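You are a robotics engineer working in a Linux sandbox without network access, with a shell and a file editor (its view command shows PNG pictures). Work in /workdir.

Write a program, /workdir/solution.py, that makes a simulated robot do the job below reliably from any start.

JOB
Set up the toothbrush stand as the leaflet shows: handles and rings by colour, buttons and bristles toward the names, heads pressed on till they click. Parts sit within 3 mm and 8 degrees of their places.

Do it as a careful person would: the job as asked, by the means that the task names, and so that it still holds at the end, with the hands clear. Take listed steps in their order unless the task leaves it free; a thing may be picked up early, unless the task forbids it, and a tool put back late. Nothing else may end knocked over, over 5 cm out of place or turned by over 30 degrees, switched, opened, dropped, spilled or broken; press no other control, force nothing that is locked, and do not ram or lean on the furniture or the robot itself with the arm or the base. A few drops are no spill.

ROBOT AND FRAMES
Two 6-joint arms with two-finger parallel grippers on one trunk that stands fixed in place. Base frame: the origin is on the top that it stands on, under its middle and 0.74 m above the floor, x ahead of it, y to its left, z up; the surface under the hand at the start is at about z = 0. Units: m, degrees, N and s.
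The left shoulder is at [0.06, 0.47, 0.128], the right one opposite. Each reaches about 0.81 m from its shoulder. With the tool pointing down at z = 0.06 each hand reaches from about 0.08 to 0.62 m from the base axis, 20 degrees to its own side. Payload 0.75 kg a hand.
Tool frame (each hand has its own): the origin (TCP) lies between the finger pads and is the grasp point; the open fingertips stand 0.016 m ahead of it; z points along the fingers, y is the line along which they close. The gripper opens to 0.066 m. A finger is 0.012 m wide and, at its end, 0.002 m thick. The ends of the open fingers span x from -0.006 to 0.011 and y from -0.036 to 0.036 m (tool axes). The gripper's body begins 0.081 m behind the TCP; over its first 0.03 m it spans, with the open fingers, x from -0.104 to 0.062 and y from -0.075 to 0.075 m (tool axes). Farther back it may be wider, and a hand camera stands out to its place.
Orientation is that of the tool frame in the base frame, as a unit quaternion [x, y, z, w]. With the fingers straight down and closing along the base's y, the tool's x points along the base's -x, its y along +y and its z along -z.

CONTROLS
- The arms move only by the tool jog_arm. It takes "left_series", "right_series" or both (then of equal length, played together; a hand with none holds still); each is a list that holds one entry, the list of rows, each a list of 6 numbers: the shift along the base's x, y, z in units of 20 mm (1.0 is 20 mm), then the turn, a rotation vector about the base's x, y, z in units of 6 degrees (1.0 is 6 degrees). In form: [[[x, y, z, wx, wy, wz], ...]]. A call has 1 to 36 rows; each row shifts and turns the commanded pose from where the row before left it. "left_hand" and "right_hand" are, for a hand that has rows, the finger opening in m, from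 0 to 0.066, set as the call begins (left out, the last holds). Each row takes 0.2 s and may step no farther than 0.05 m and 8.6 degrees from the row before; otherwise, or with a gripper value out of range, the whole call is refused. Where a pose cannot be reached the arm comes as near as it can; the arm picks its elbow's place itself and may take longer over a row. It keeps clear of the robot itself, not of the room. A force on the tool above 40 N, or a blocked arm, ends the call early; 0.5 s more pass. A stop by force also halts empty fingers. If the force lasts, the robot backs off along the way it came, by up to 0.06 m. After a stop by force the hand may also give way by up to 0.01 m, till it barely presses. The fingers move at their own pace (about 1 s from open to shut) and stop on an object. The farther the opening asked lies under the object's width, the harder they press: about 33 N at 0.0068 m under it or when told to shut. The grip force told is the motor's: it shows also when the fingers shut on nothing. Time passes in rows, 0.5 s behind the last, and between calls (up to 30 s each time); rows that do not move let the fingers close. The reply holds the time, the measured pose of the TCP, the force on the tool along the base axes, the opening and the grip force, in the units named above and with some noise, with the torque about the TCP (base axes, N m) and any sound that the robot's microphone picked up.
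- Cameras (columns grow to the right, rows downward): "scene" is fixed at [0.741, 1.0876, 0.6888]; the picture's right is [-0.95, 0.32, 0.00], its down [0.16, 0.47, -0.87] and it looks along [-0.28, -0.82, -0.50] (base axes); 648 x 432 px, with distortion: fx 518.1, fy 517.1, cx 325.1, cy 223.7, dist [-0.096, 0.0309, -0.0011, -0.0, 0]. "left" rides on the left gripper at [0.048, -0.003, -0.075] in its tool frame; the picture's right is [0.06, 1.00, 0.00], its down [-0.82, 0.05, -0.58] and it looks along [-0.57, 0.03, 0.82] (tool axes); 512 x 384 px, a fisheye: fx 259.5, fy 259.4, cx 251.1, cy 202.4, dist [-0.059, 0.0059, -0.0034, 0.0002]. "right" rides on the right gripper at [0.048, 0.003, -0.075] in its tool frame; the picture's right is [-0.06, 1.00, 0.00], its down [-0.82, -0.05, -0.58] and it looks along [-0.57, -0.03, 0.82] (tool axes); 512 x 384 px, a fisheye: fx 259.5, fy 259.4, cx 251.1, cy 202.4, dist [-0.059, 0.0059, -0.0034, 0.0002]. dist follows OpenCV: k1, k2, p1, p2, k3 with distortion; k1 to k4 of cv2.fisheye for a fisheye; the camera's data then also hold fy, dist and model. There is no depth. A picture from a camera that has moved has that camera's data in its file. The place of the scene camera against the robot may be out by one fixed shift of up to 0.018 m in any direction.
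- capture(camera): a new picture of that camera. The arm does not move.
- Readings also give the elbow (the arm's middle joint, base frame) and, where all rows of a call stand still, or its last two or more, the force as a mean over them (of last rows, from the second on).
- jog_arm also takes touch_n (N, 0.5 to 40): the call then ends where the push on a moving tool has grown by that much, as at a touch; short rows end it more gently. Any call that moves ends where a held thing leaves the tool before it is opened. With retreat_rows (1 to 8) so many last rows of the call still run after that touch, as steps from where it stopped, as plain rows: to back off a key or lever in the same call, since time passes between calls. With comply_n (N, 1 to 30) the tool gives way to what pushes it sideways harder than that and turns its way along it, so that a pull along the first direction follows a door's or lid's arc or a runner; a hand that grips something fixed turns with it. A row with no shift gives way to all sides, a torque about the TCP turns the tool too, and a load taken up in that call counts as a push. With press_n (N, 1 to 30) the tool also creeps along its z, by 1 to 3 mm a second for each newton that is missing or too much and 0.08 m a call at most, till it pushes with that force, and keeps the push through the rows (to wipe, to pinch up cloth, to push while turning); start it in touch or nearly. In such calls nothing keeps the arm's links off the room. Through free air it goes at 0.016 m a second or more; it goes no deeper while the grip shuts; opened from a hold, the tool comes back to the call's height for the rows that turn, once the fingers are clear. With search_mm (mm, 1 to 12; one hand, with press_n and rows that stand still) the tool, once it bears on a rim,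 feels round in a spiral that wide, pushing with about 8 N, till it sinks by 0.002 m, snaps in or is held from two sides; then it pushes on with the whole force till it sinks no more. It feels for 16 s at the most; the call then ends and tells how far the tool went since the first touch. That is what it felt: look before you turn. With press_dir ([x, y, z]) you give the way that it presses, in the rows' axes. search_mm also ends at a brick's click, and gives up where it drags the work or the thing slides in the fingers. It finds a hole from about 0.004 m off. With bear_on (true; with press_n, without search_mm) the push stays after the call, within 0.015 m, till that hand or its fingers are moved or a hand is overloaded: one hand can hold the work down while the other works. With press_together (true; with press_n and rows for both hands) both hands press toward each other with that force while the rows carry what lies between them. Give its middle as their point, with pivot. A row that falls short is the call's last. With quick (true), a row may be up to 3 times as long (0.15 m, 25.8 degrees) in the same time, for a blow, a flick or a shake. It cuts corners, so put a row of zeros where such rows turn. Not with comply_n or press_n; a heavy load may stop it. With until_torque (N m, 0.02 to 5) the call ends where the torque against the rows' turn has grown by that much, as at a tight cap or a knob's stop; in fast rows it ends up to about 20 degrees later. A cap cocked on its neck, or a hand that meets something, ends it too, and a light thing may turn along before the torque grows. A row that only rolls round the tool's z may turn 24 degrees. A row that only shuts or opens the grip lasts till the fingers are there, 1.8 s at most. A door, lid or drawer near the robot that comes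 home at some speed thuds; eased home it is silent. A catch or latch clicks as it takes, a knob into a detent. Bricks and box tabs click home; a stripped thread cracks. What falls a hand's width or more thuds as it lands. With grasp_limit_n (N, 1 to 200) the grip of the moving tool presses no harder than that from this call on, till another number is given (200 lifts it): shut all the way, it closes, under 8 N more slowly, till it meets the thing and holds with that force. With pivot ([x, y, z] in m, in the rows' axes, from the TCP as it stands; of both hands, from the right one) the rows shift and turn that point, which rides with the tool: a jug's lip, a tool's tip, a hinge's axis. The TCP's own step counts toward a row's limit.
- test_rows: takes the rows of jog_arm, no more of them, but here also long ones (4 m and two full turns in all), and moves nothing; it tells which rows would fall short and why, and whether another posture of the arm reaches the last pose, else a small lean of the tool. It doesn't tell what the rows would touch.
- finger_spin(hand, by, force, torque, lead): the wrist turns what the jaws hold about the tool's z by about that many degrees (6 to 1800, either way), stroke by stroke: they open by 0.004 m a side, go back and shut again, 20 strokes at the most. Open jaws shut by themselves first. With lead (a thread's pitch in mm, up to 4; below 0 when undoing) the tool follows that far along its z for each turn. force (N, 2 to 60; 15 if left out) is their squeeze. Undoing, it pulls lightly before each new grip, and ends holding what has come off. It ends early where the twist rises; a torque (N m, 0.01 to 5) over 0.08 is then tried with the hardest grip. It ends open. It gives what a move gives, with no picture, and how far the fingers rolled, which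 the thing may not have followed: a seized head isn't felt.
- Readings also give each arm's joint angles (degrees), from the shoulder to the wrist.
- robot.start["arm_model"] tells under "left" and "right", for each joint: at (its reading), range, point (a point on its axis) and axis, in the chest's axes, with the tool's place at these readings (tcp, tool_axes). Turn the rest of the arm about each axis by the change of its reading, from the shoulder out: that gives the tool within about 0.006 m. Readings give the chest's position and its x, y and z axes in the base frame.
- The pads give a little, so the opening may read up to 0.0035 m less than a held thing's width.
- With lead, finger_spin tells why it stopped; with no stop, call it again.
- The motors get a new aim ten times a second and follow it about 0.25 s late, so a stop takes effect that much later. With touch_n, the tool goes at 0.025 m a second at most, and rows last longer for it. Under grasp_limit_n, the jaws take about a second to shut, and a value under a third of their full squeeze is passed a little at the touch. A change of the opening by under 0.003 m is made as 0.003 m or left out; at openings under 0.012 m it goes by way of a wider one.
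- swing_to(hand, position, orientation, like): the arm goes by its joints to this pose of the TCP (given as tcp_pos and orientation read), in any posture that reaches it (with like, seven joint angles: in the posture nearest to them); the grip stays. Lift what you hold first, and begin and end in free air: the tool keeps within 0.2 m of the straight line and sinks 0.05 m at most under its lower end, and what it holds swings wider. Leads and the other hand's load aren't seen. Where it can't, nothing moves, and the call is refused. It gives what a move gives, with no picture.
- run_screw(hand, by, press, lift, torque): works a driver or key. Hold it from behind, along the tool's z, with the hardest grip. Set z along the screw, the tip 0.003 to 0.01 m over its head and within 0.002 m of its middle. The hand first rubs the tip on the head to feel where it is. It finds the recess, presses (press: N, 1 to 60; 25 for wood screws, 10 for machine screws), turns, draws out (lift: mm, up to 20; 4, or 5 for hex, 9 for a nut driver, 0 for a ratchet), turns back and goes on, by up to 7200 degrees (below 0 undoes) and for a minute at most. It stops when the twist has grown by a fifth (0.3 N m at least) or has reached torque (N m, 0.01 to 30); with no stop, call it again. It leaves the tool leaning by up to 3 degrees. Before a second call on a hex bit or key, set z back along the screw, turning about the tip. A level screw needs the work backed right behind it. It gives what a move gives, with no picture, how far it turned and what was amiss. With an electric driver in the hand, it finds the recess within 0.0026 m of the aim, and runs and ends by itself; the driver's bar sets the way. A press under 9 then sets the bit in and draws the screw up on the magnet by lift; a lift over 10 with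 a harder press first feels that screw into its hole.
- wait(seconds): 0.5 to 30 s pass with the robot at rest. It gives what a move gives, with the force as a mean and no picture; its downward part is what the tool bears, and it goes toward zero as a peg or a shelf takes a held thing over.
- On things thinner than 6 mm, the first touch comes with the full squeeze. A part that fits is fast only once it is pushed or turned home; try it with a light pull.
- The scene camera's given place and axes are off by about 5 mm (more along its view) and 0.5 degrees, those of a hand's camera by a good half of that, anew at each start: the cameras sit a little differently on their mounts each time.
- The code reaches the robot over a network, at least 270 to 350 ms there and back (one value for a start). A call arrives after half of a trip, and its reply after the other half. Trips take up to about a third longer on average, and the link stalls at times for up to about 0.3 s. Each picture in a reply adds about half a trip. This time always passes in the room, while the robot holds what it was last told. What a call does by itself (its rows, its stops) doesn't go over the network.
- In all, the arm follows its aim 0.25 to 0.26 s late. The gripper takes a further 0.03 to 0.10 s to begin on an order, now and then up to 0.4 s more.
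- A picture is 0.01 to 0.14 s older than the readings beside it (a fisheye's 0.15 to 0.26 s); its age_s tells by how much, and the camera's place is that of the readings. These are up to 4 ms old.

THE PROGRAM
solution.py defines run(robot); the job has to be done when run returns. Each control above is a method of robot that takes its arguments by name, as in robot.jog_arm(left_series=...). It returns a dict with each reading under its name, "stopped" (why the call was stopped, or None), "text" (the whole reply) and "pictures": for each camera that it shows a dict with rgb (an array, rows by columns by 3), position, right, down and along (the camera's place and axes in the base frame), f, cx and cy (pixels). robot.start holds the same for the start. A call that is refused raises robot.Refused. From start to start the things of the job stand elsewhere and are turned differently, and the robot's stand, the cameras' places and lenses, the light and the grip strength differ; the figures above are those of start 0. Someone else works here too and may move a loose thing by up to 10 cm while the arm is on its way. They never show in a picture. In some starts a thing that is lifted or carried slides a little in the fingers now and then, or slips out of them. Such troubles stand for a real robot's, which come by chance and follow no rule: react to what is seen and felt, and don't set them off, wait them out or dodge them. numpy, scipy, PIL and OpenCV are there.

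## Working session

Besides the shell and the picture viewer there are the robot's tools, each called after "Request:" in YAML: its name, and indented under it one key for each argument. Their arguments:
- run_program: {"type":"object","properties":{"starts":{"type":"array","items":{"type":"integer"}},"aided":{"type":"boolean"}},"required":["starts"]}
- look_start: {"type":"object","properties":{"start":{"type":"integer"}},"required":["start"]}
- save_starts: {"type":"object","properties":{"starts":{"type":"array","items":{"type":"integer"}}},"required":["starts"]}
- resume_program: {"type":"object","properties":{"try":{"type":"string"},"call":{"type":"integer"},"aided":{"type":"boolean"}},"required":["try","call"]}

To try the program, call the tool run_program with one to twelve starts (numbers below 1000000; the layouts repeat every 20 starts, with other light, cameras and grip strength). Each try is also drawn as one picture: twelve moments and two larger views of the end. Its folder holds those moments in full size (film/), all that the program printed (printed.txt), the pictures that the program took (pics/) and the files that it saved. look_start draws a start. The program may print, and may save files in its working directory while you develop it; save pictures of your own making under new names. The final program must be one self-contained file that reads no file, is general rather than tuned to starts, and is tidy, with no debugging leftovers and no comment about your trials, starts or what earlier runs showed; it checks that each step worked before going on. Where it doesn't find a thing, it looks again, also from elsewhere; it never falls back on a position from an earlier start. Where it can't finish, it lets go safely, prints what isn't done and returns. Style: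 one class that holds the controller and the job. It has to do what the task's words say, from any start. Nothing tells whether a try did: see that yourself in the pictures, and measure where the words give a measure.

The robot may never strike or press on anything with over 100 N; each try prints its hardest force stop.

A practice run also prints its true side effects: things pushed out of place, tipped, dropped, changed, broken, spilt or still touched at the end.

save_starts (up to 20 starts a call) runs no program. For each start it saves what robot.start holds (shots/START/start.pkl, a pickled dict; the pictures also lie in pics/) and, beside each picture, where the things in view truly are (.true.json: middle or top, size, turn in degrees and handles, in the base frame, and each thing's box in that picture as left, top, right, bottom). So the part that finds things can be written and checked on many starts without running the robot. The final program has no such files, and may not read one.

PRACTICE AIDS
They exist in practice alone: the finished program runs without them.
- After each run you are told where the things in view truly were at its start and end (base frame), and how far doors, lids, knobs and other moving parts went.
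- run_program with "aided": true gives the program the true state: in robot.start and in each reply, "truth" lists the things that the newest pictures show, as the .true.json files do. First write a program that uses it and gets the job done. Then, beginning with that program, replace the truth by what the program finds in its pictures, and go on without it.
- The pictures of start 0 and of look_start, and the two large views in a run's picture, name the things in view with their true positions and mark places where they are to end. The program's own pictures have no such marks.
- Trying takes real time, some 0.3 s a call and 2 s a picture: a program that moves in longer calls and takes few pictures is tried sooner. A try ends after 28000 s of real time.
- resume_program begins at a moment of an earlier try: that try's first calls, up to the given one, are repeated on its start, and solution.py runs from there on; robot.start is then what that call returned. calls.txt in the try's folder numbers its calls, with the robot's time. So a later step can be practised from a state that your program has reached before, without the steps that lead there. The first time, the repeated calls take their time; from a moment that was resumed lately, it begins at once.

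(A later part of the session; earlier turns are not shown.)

```bash
cd /workdir && ls -la . src dev | head -80 && wc -l src/*.py && cat src/10_base.py src/20_shapes.py
```

```text
.:
total 156
drwxr-xr-x  8 agent agent   4096 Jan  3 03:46 .
drwxr-xr-x 22 root  root    4096 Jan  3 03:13 ..
drwxr-xr-x  2 agent agent   4096 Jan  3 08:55 dev
drwxr-xr-x  2 agent agent   4096 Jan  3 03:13 pics
drwxr-xr-x 32 agent agent   4096 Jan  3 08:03 runs
drwxr-xr-x 42 agent agent   4096 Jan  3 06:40 shots
-rw-r--r--  1 agent agent 119065 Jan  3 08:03 solution.py
drwxr-xr-x  2 agent agent   4096 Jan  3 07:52 src
drwxr-xr-x  3 agent agent   4096 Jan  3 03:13 start0

dev:
total 212
drwxr-xr-x 2 agent agent  4096 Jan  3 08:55 .
drwxr-xr-x 8 agent agent  4096 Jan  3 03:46 ..
-rw-r--r-- 1 agent agent  3078 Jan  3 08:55 aid.py
-rwxr-xr-x 1 agent agent   197 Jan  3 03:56 build.sh
-rw-r--r-- 1 agent agent   677 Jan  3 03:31 cal1.py
-rw-r--r-- 1 agent agent  2589 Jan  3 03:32 cal2.py
-rw-r--r-- 1 agent agent   652 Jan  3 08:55 calls.py
-rw-r--r-- 1 agent agent 11217 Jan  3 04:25 exp1.py
-rw-r--r-- 1 agent agent  1901 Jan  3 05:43 exp2.py
-rw-r--r-- 1 agent agent  5453 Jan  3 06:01 exp3.py
-rw-r--r-- 1 agent agent  1313 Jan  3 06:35 exp4.py
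-rw-r--r-- 1 agent agent  2981 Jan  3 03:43 fing.py
-rw-r--r-- 1 agent agent  3016 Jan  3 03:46 g13.py
-rw-r--r-- 1 agent agent  4446 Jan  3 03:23 geo.py
-rw-r--r-- 1 agent agent  7454 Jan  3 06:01 helpers.py
-rw-r--r-- 1 agent agent   686 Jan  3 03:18 kin0.py
-rw-r--r-- 1 agent agent 54820 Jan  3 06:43 layouts.pkl
-rw-r--r-- 1 agent agent  5819 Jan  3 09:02 lib.py
-rw-r--r-- 1 agent agent  1834 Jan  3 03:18 lib0.py
-rw-r--r-- 1 agent agent  1624 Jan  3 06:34 maps.py
-rw-r--r-- 1 agent agent  1058 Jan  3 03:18 mont.py
-rw-r--r-- 1 agent agent  1052 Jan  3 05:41 plot.py
-rwxr-xr-x 1 agent agent   566 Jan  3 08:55 seg.sh
-rw-r--r-- 1 agent agent   529 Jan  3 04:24 shots.py
-rw-r--r-- 1 agent agent  1364 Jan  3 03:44 srv.py
-rw-r--r-- 1 agent agent  4019 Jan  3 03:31 standfit.py
-rw-r--r-- 1 agent agent   306 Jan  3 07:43 sub.py
-rw-r--r-- 1 agent agent   758 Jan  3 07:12 t_button.py
-rw-r--r-- 1 agent agent  1203 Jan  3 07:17 t_head.py
-rw-r--r-- 1 agent agent  1777 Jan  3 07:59 t_plan.py
-rw-r--r-- 1 agent agent  1306 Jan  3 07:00 t_survey.py
-rwxr-xr-x 1 agent agent   431 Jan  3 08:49 tr.sh
-rw-r--r-- 1 agent agent  5233 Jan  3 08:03 trace.py

src:
total 148
drwxr-xr-x 2 agent agent  4096 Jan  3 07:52 .
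drwxr-xr-x 8 agent agent  4096 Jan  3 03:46 ..
-rw-r--r-- 1 agent agent  8181 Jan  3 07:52 10_base.py
-rw-r--r-- 1 agent agent 12801 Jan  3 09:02 20_shapes.py
-rw-r--r-- 1 agent agent  5250 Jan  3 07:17 25_colours.py
-rw-r--r-- 1 agent agent  2867 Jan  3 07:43 27_grips.py
-rw-r--r-- 1 agent agent 20641 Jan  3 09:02 30_filter.py
-rw-r--r-- 1 agent agent 19200 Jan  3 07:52 40_finding.py
-rw-r--r-- 1 agent agent 12952 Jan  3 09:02 50_motion.py
-rw-r--r-- 1 agent agent  4552 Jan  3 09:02 55_looking.py
-rw-r--r-- 1 agent agent  8475 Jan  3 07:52 57_tracking.py
-rw-r--r-- 1 agent agent  6167 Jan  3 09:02 60_planning.py
-rw-r--r-- 1 agent agent  8988 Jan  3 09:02 70_handling.py
-rw-r--r-- 1 agent agent  2320 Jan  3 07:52 80_job.py
   226 src/10_base.py
   241 src/20_shapes.py
    90 src/25_colours.py
    50 src/27_grips.py
   382 src/30_filter.py
   314 src/40_finding.py
   237 src/50_motion.py
    78 src/55_looking.py
   161 src/57_tracking.py
   103 src/60_planning.py
   175 src/70_handling.py
    55 src/80_job.py
  2112 total
"""Sets up the family toothbrush stand: handles, rings, heads and cup, in the leaflet's order."""
from types import SimpleNamespace as Record

import cv2
import numpy as np
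from scipy import ndimage
from scipy.spatial import ConvexHull
from scipy.spatial.transform import Rotation

DEG = np.pi / 180
UP = np.array([0.0, 0.0, 1.0])
HANDS = ('left', 'right')
OTHER = {'left': 'right', 'right': 'left'}
OPEN = 0.066


class Setback(Exception):
    """A step did not work out and may be tried anew."""


# ---------------------------------------------------------------- poses

def unit(v):
    return v / np.maximum(np.linalg.norm(v, axis=-1, keepdims=True), 1e-12)


def turn(w):
    """Rotation matrix of a rotation vector."""
    return cv2.Rodrigues(np.asarray(w, float))[0]


def turn_of(R):
    """Rotation vector of a rotation matrix."""
    return Rotation.from_matrix(R).as_rotvec()


def about(axis, angle):
    """Rotation matrices about a coordinate axis, for one angle or many."""
    angle = np.asarray(angle, float)
    i, j = (axis + 1) % 3, (axis + 2) % 3
    R = np.zeros(angle.shape + (3, 3))
    R[..., axis, axis] = 1
    R[..., i, i] = R[..., j, j] = np.cos(angle)
    R[..., j, i] = np.sin(angle)
    R[..., i, j] = -R[..., j, i]
    return R


def pose(p=(0, 0, 0), R=np.eye(3)):
    """Homogeneous matrices of places and rotations."""
    p, R = np.asarray(p, float), np.asarray(R, float)
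    T = np.zeros(np.broadcast_shapes(p.shape[:-1], R.shape[:-2]) + (4, 4))
    T[..., :3, :3], T[..., :3, 3], T[..., 3, 3] = R, p, 1
    return T


def inverse(T):
    R = np.swapaxes(T[..., :3, :3], -1, -2)
    return pose(-(R @ T[..., :3, 3:])[..., 0], R)


def carry(T, points):
    return np.asarray(points, float) @ np.swapaxes(T[..., :3, :3], -1, -2) + (
        T[..., None, :3, 3] if T.ndim > 2 else T[:3, 3])


def shifted(T, d):
    T = T.copy()
    T[..., :3, 3] += d
    return T


def nudged(T, d):
    """The pose shifted by d[:3] and turned about its own origin by d[3:]."""
    return pose(T[:3, 3] + d[:3], turn(d[3:]) @ T[:3, :3])


def gap(A, B):
    """The nudge that takes pose A to pose B."""
    return np.r_[B[:3, 3] - A[:3, 3], turn_of(B[:3, :3] @ A[:3, :3].T)]


def upright(p, yaw=0.0):
    return pose(p, about(2, yaw))


def yaw_of(T):
    return np.arctan2(T[1, 0] - T[0, 1], T[0, 0] + T[1, 1])


def tilt_of(T):
    return np.arccos(np.clip(T[2, 2], -1, 1))


def wrap(a):
    return (a + np.pi) % (2 * np.pi) - np.pi


def hand_axes(heading, pitch):
    """Tool axes with the fingers down, leant by pitch toward heading; the camera looks that way."""
    return about(2, heading) @ about(1, np.pi - np.asarray(pitch))


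# ---------------------------------------------------------------- the arms

SHOULDER = {'left': np.array([0.06, 0.47, 0.128]), 'right': np.array([0.06, -0.47, 0.128])}
JOINT_SIGNS = {'left': np.array([-1, 1, 1, -1, 1, -1]), 'right': np.ones(6)}
JOINT_RANGE = np.array([[-175, -104, 2, -175, -105, -175], [175, 70, 178, 175, 126, 175]]) * DEG
UPPER_ARM = np.array([0.05955, 0.0, 0.3])
FOREARM = 0.3
WRIST = 0.1998


def chain(hand, q):
    """Tool pose, elbow, wrist and the six joint axes at joint angles q (one set or many)."""
    q = np.asarray(q, float)
    waist = about(2, q[..., 0])
    elbow = SHOULDER[hand] + waist @ about(1, q[..., 1]) @ UPPER_ARM
    forearm = waist @ about(1, q[..., 1] + q[..., 2])
    wrist = elbow + FOREARM * forearm[..., 2]
    rolled = forearm @ about(2, q[..., 3])
    R = rolled @ about(1, q[..., 4]) @ about(2, q[..., 5])
    axes = np.stack([waist[..., 2], waist[..., 1], waist[..., 1],
                     forearm[..., 2], rolled[..., 1], R[..., 2]], -2)
    return pose(wrist + WRIST * R[..., 2], R), elbow, wrist, axes


def forward(hand, q):
    return chain(hand, q)[0]


def jacobian(hand, q):
    T, elbow, wrist, axes = chain(hand, q)
    pivots = np.array([SHOULDER[hand], SHOULDER[hand], elbow, wrist, wrist, wrist])
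    return np.vstack([np.cross(axes, T[:3, 3] - pivots).T, axes.T])


def backward(hand, T, bend=1):
    """Joint angles for tool poses, with the wrist bent to the given side; NaN beyond reach."""
    w = T[..., :3, 3] - WRIST * T[..., :3, 2] - SHOULDER[hand]
    upper, offset = np.linalg.norm(UPPER_ARM), np.arctan2(UPPER_ARM[0], UPPER_ARM[2])
    d = np.linalg.norm(w, axis=-1)
    d = np.where((d < upper + FOREARM) & (d > 0.02), d, np.nan)
    waist = np.arctan2(w[..., 1], w[..., 0])
    shoulder = (np.arctan2(np.hypot(w[..., 0], w[..., 1]), w[..., 2]) - offset
                - np.arccos((upper ** 2 + d * d - FOREARM ** 2) / (2 * upper * d)))
    elbow = offset + np.pi - np.arccos((upper ** 2 + FOREARM ** 2 - d * d) / (2 * upper * FOREARM))
    M = np.swapaxes(about(2, waist) @ about(1, shoulder + elbow), -1, -2) @ T[..., :3, :3]
    return np.stack([waist, shoulder, elbow,
                     np.arctan2(bend * M[..., 1, 2], bend * M[..., 0, 2]),
                     bend * np.arccos(np.clip(M[..., 2, 2], -1, 1)),
                     np.arctan2(bend * M[..., 2, 1], -bend * M[..., 2, 0])], -1)


def joints_near(hand, T, q, firmness=1e-4):
    """Joint angles that reach pose T from the posture q; damped where the arm is singular."""
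    weight = np.array([1, 1, 1, 0.15, 0.15, 0.15])
    for _ in range(5):
        J = jacobian(hand, q) * weight[:, None]
        miss = gap(forward(hand, q), T) * weight
        q = q + np.linalg.solve(J.T @ J + firmness ** 2 * np.eye(6), J.T @ miss)
    return q


def weight_torque(hand, q):
    """The torque of the arm's own weight about each joint."""
    T, elbow, wrist, axes = chain(hand, q)
    base = SHOULDER[hand]
    masses = np.array([0.79, 0.32, 0.41, 0.115, 0.9])
    centres = np.array([base + 0.65 * (elbow - base), elbow + 0.35 * (wrist - elbow),
                        elbow + 0.85 * (wrist - elbow), wrist + 0.045 * T[:3, 2],
                        wrist + T[:3, :3] @ [-0.012, 0, 0.085]])
    borne = np.triu(np.ones((6, 5)), -1) * masses
    pivots = np.array([base, base, elbow, wrist, wrist, wrist])
    moments = borne @ centres - borne.sum(1)[:, None] * pivots
    return (axes * np.cross(moments, -9.81 * UP)).sum(1)


# ---------------------------------------------------------------- cameras

def pixels(view, X):
    """Pixels of points given in the camera's axes."""
    X = np.asarray(X, float)
    k = view.dist
    if view.fisheye:
        r = np.maximum(np.hypot(X[..., 0], X[..., 1]), 1e-12)
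        t = np.minimum(np.arctan2(r, X[..., 2]), 1.5)
        s = t * t
        m = X[..., :2] * (t * (1 + s * (k[0] + s * (k[1] + s * (k[2] + s * k[3])))) / r)[..., None]
    else:
        m = np.clip(X[..., :2] / np.maximum(X[..., 2:], 1e-3), -1.5, 1.5)
        x, y = m[..., 0], m[..., 1]
        s = x * x + y * y
        m = m * (1 + s * (k[0] + s * (k[1] + s * k[4])))[..., None] + np.stack(
            [2 * k[2] * x * y + k[3] * (s + 2 * x * x), k[2] * (s + 2 * y * y) + 2 * k[3] * x * y], -1)
    return m * view.focal + view.centre


def project(view, points):
    return pixels(view, carry(inverse(view.T), points))


def rays(view, uv):
    """Directions, in base axes, in which these pixels look."""
    goal = (np.asarray(uv, float) - view.centre) / view.focal
    m = goal.copy()
    for _ in range(8):
        t = np.maximum(np.linalg.norm(m, axis=-1, keepdims=True), 1e-9)
        X = np.concatenate([m * np.sin(t) / t, np.cos(t)] if view.fisheye else [m, np.ones_like(t)], -1)
        m += goal - (pixels(view, X) - view.centre) / view.focal
    return unit(X) @ view.T[:3, :3].T


def on_level(view, uv, z):
    """Where the rays of these pixels meet the level z."""
    d, eye = rays(view, uv), view.T[:3, 3]
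    return eye + d * ((z - eye[2]) / np.minimum(d[..., 2], -1e-3))[..., None]


def sample(image, uv):
    """Bilinear samples of an image at pixels of any array shape; zero outside."""
    flat = np.asarray(uv, np.float32).reshape(-1, 2)
    grid = np.zeros((-(-max(len(flat), 1) // 512) * 512, 2), np.float32)
    grid[:len(flat)] = flat
    found = cv2.remap(image, grid.reshape(-1, 512, 2), None, cv2.INTER_LINEAR)
    return found.reshape((len(grid),) + image.shape[2:])[:len(flat)].reshape(np.shape(uv)[:-1] + image.shape[2:])


# ---------------------------------------------------------------- the parts
# A part's frame has its origin in the middle of its foot and z along its axis.
# Buttons, bristles and the names on the stand face its -y.

COLOURS = ('teal', 'blue', 'pink', 'yellow')
HOLE_X = np.array([-0.125, -0.070, -0.015, 0.040, 0.112])
HOLE_RADIUS = np.array([0.0144, 0.0144, 0.0144, 0.0144, 0.0244])
HOLE_FLOOR = 0.010
SLABS = {'stand': np.array([0.32, 0.08, 0.03]), 'block': np.array([0.056, 0.25, 0.024]),
         'board': np.array([0.11, 0.25, 0.012])}
SHOULDER_Z = 0.118
SHAFT_TOP = 0.148
BUTTON_Z = 0.081
RING_HEIGHT = 0.008
HEAD_SEAT = 0.1285

# Profiles (radius, height) of the round parts, walked with the material on the left.
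PROFILES = {kind: np.array(profile) / 1000 for kind, profile in {
    'handle': [[0, 0], [14, 0], [14, 97.7], [9.55, 117.8], [4.75, 117.8], [4.75, 125.8], [1.9, 125.8], [1.9, 146.8],
               [1.1, 148], [0, 148]],
    'ring': [[5.9, 0], [9, 0], [9, 8], [5.9, 8], [5.9, 0]],
    'head': [[0, 0], [6.55, 0], [6.55, 6.3], [3.25, 41], [2.83, 56], [0, 56]],
    'cup': [[0, 0], [24, 0], [24, 28], [27, 73.4], [25.7, 75], [24, 73.8], [21.5, 4], [0, 4]]}.items()}
# The plate and the bristles of a head, as boxes with rounded edges: middle, half size, rounding.
BRUSH = [(np.array([0, 0, 68]) / 1000, np.array([5.45, 2.7, 12]) / 1000, 0.0016),
         (np.array([0, -6.5, 68]) / 1000, np.array([4.7, 5, 10.35]) / 1000, 0.0005)]

# Edges of a finger that stand out in the hand camera; y counts outward from half the opening.
FINGER_EDGES = np.array([[[7.0, 0, 15.5], [-0.3, 0, 15.5]], [[-2.3, 0.2, 13.5], [-25.1, 6.6, -48.6]],
                         [[9.0, 3.6, 11.9], [16.4, 19.9, -25.5]]]) / 1000
FINGER_HULLS = [np.array(hull) / 1000 for hull in (
    [[8.3, 0, 15.5], [-1.6, 0, 15.5], [8.3, 2, 15.5], [-30, 7.5, -60], [19, 26, -39], [19, 6, -42], [-20, 35, -60]],
    [[19, 6, -42], [29, 7, -50], [29, 24, -50], [19, 30, -40], [29, 7, -60], [29, 40, -66], [-22, 8, -64],
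     [-22, 8, -80], [29, 7, -80], [29, 45, -80]])]
PAD = np.array([0.0033, 0.0, 0.0155])


def stroke(a, b, step):
    """Points about a step apart along a straight edge, with its direction."""
    a, b = np.asarray(a, float), np.asarray(b, float)
    n = int(np.clip(np.linalg.norm(b - a) / step, 2, 40))
    return a + (b - a) * ((np.arange(n) + 0.5) / n)[:, None], np.tile(unit(b - a), (n, 1))


def hoop(radius, z, step):
    """Points about a step apart round a circle on the z axis, with their radial directions."""
    n = int(np.clip(2 * np.pi * radius / step, 10, 48))
    a = (np.arange(n) + 0.5) * 2 * np.pi / n
    radial = np.c_[np.cos(a), np.sin(a), 0 * a]
    return radius * radial + z * UP, radial


def gather(pieces):
    """Joins (points, directions, outward directions, kind of edge) into one outline."""
    if not pieces:
        return np.zeros((0, 3)), np.zeros((0, 3)), np.zeros((0, 3)), np.zeros(0)
    return tuple(np.concatenate([np.broadcast_to(p[i], p[0].shape if i < 3 else len(p[0])) for p in pieces])
                 for i in range(4))


def inside_profile(profile, points):
    """Whether points lie within the round part with this profile."""
    r, z = np.hypot(points[..., 0], points[..., 1]), points[..., 2]
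    inside = np.zeros(r.shape, bool)
    for (r0, z0), (r1, z1) in zip(profile[:-1], profile[1:]):
        if z0 != z1:
            inside ^= ((z0 > z) != (z1 > z)) & (r < r0 + (z - z0) * (r1 - r0) / (z1 - z0))
    return inside


def round_outline(profile, eye, step, creases=()):
    """The outline of a round part seen from eye: kind 1 for its silhouette, 0 for a crease."""
    edge = np.diff(profile, axis=0)
    normals = unit(np.c_[edge[:, 1], -edge[:, 0]])
    distance, bearing = max(np.hypot(eye[0], eye[1]), 1e-6), np.arctan2(eye[1], eye[0])
    pieces = []
    for i, (nr, nz) in enumerate(normals):
        (r0, z0), (r1, z1) = profile[i], profile[i + 1]
        grazing = (nr * r0 - nz * (eye[2] - z0)) / (nr * distance) if nr > 0.5 else 2
        for side in (-1, 1) if abs(grazing) < 0.97 else ():
            radial = about(2, bearing + side * np.arccos(grazing))[:, 0]
            pieces.append(stroke(r0 * radial + z0 * UP, r1 * radial + z1 * UP, step) + (nr * radial + nz * UP, 1))
        if r0 == 0:
            continue
        points, radial = hoop(r0, z0, step)
        faces = [n[0] * radial + n[1] * UP for n in (normals[i - 1], normals[i])]
        seen = [(face * unit(eye - points)).sum(1) > 0 for face in faces]
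        convex = edge[i - 1, 0] * edge[i, 1] - edge[i - 1, 1] * edge[i, 0] > 0
        for kind, keep in ((1, (seen[0] != seen[1]) & convex), (0, seen[0] & seen[1] & (i in creases))):
            pieces.append((points[keep], np.cross(UP, radial[keep]), (faces[0] + faces[1])[keep], kind))
    return pieces


def box_outline(middle, half, rounding, eye, step):
    """The silhouette of a box with rounded edges."""
    core, pieces = half - rounding, []
    for i, j, k in ((0, 1, 2), (1, 2, 0), (2, 0, 1)):
        for sj, sk in ((-1, -1), (-1, 1), (1, -1), (1, 1)):
            along, out_j, out_k = np.eye(3)[[i, j, k]] * [[1], [sj], [sk]]
            centre = middle + core * (out_j + out_k)
            if ((eye - centre) @ out_j > 0) != ((eye - centre) @ out_k > 0):
                outward = unit(np.cross(along, eye - centre))
                outward *= np.sign(outward @ (out_j + out_k))
                centre = centre + rounding * outward
                pieces.append(stroke(centre - core * along, centre + core * along, step) + (outward, 1))
    return pieces


def inside_part(kind, points):
    inside = inside_profile(PROFILES[kind], points)
    for middle, half, rounding in BRUSH if kind == 'head' else ():
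        inside |= np.linalg.norm(np.maximum(np.abs(points - middle) - half + rounding, 0), axis=-1) < rounding
    return inside


def slab_outline(kind, eye, step):
    """The edges of a slab's top that show against the table, and the rims of the stand's holes."""
    size = SLABS[kind]
    corners = np.array([[-1, -1], [1, -1], [1, 1], [-1, 1]]) * size[:2] / 2
    pieces = []
    for a, b in zip(corners, np.roll(corners, -1, 0)):
        outward = np.r_[unit(a + b), 0]
        facing = outward @ (eye - np.r_[a, 0]) > 0
        z = 0 if facing and kind != 'stand' else size[2]
        pieces.append(stroke(np.r_[a, z], np.r_[b, z], step) + (outward, 0 if facing and kind == 'stand' else 1))
    for x, radius in zip(HOLE_X, HOLE_RADIUS) if kind == 'stand' else ():
        points, radial = hoop(radius, size[2], step)
        pieces.append((points + [x, 0, 0], np.cross(UP, radial), -radial, 2))
    return gather(pieces)


def finger_outline(opening):
    pieces = []
    for side in (-1, 1):
        for (a, b), step, outward in zip(FINGER_EDGES, (0.001, 0.0025, 0.002), (UP, (-1, -1, 0), (1, 1, 0))):
            ends = (np.array([a, b]) + [0, opening / 2, 0]) * [1, side, 1]
            pieces.append(stroke(ends[0], ends[1], step) + (np.array(outward) * [1, side, 1], 3))
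    return gather(pieces)


def outline(kind, eye, step):
    if kind in SLABS:
        return slab_outline(kind, eye, step)
    pieces = round_outline(PROFILES[kind], eye, step, {'handle': (4,), 'ring': (3,), 'cup': (3, 5)}.get(kind, ()))
    for box in BRUSH if kind == 'head' else ():
        pieces += box_outline(*box, eye, step)
    points, along, outward, kinds = gather(pieces)
    sight = unit(eye - points)[:, None] * np.r_[-np.geomspace(0.0008, 0.03, 10), np.geomspace(0.0008, 0.12, 16)][:, None]
    blocked = inside_part(kind, (points + 0.0002 * unit(outward))[:, None] + sight)
    clear = ~blocked[:, 10:].any(1) & ~(blocked[:, :10].any(1) & (kind == 'head'))
    return points[clear], along[clear], outward[clear], kinds[clear]


def find_edges(image, uv, normals, reach, polarity):
    """How far along each normal the best edge lies, and how strong it is."""
    t = np.arange(-reach - 1.5, reach + 1.51, 0.5)
    across = normals[:, None, None] * t[:, None, None]
    beside = normals[:, None, None, ::-1] * [-1, 1] * np.array([-1, 0, 1])[:, None]
    slope = 2 * ndimage.gaussian_filter1d(sample(image, uv[:, None, None] + across + beside).mean(2),
                                          1.3, axis=1, order=1, mode='nearest')
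    strength = np.linalg.norm(slope, axis=2) * (slope.sum(2) * polarity[:, None] >= 0)
    peak = np.zeros(strength.shape, bool)
    peak[:, 2:-2] = (strength[:, 2:-2] >= strength[:, 1:-3]) & (strength[:, 2:-2] > strength[:, 3:-1])
    i = np.argmax(np.sqrt(strength) * peak * np.exp(-0.5 * (t / reach) ** 2), 1).clip(1, len(t) - 2)
    k = np.arange(len(uv))
    a, b, c = strength[k, i - 1], strength[k, i], strength[k, i + 1]
    return t[i] + np.clip(0.25 * (a - c) / np.minimum(a - 2 * b + c, -1e-6), -0.5, 0.5), b * peak[k, i]


def lever(arm):
    """How a nudge about one point shows at another, arm away."""
    M = np.eye(6)
    M[:3, 3:] = np.cross(arm, np.eye(3))
    return M


# ---------------------------------------------------------------- bulk, for keeping clear

FINGER_BALLS = np.array([[0.4, 2, 13.5, 2], [6.2, 2, 13.5, 2], [-1, 3.5, 7, 3], [6.8, 3.5, 7, 3],
                         [-3, 6, -2, 4.5], [7, 6, -2, 4.5], [-5.5, 9.5, -14, 6.5], [7, 9.5, -14, 6.5],
                         [-9, 13.5, -28, 9], [8, 13.5, -28, 9], [-12, 18, -44, 12], [11, 18, -44, 12],
                         [-14, 22, -62, 16], [14, 22, -60, 16], [-10, 6, -14, 4], [11, 6, -14, 4],
                         [-15, 8, -28, 5], [13, 8, -28, 5], [-20, 10, -44, 6], [15, 10, -41, 6],
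                         [23, 13, -54, 9], [23, 13, -69, 9], [22, 29, -57, 11]]) / 1000
BODY_BALLS = np.array([[x, y, -97, 20] for x in (-10, 10) for y in (-57, -30, 0, 30, 57)] + [
    [46, 0, -88, 20], [-82, 0, -106, 29], [-46, 0, -120, 22], [0, 0, -135, 36], [0, 0, -168, 35],
    [0, 0, -200, 36]]) / 1000
LINK_RADIUS = 0.035
BASE_BALLS = np.array([[0, 0, -90, 75], [0, 0, -40, 62], [0, 0, 0, 55], [-130, 0, -100, 65]]) / 1000
PART_BALLS = {'handle': [[0, 0, z, 14] for z in range(14, 115, 16)] + [[0, 0, 128, 6], [0, 0, 138, 3], [0, 0, 147, 3]],
              'ring': [[4.5 * np.cos(a), 4.5 * np.sin(a), 4, 5] for a in np.arange(6) * np.pi / 3],
              'head': [[0, 0, 6, 6.5], [0, 0, 17, 6], [0, 0, 28, 5], [0, 0, 38, 4], [0, 0, 47, 4],
                       [0, -3, 61, 9], [0, -3, 72, 9]],
              'cup': [[x, y, z, 14] for z in (14, 38, 62) for x, y in ((13, 0), (-13, 0), (0, 13), (0, -13),
                                                                      (9, 9), (-9, 9), (9, -9), (-9, -9))]}
PART_BALLS = {kind: np.array(balls) / 1000 for kind, balls in PART_BALLS.items()}
PEG_BALLS = np.array([[0.028, y, z, 0.003] for y in (-0.09, -0.03, 0.03, 0.09) for z in (0.018, 0.025)])
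LEAFLET = np.array([[-0.21, -0.0965, 0], [0.21, -0.0965, 0], [0.21, 0.045, 0.265], [-0.21, 0.045, 0.265]])
LEAFLET_BULK = np.vstack([LEAFLET, LEAFLET[:2] * [1, -1, 1]])
POST_BALLS = np.array([[0, 0, 0.02, 0.047], [0, 0, 0.06, 0.042]] + [
    [-0.13 * t, 0, 0.07 + 0.53 * t, 0.026] for t in np.linspace(0.05, 1, 20)] + [[-0.1, 0, 0.8, 0.15]])


def tool_balls(opening):
    finger = FINGER_BALLS + [0, opening / 2, 0, 0]
    return np.vstack([finger, finger * [1, -1, 1, 1], BODY_BALLS])


def arm_balls(hand, q):
    """Centres of the balls along the upper arm, and of those along the forearm."""
    q = np.asarray(q, float)
    _, elbow, wrist, _ = chain(hand, q)
    axes = (about(2, q[..., 0]) @ about(1, q[..., 1]))[..., None, :, :]
    upper = np.array([[t, side] for t in np.linspace(1 / 3, 1, 5) for side in (-0.033, 0.033)])
    fore = np.array([[0, -0.03], [0, 0.03], [1, -0.02], [1, 0.02], [2, 0], [3, 0], [4, 0], [5, 0]]) / [6, 1]
    return (SHOULDER[hand] + upper[:, :1] * UPPER_ARM[2] * axes[..., 2] + upper[:, 1:] * axes[..., 1],
            elbow[..., None, :] + fore[:, :1] * (wrist - elbow)[..., None, :] + fore[:, 1:] * axes[..., 1])


def box_distance(points, T, half):
    d = np.abs(carry(inverse(T), points)) - half
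    return np.linalg.norm(np.maximum(d, 0), axis=-1) + np.minimum(d.max(-1), 0)


def box_corners(half):
    return np.array([[x, y, z] for x in (-1, 1) for y in (-1, 1) for z in (0, 1)]) * half


def solid_distance(points, corners):
    """A close lower bound of the distance from the convex hull of these corners."""
    bevels = [v for v in np.ndindex(3, 3, 2) if v != (1, 1, 0)]
    normals = np.vstack([ConvexHull(corners).equations[:, :3], unit(np.array(bevels) - [1.0, 1, 0])])
    return (points @ normals.T - (corners @ normals.T).max(0)).max(-1)


def ball_distance(points, balls):
    flat = points.reshape(-1, 3)
    square = (flat * flat).sum(1)[:, None] - 2 * flat @ balls[:, :3].T + (balls[:, :3] ** 2).sum(1)
    return (np.sqrt(np.maximum(square, 0)) - balls[:, 3]).min(1).reshape(points.shape[:-1])
```

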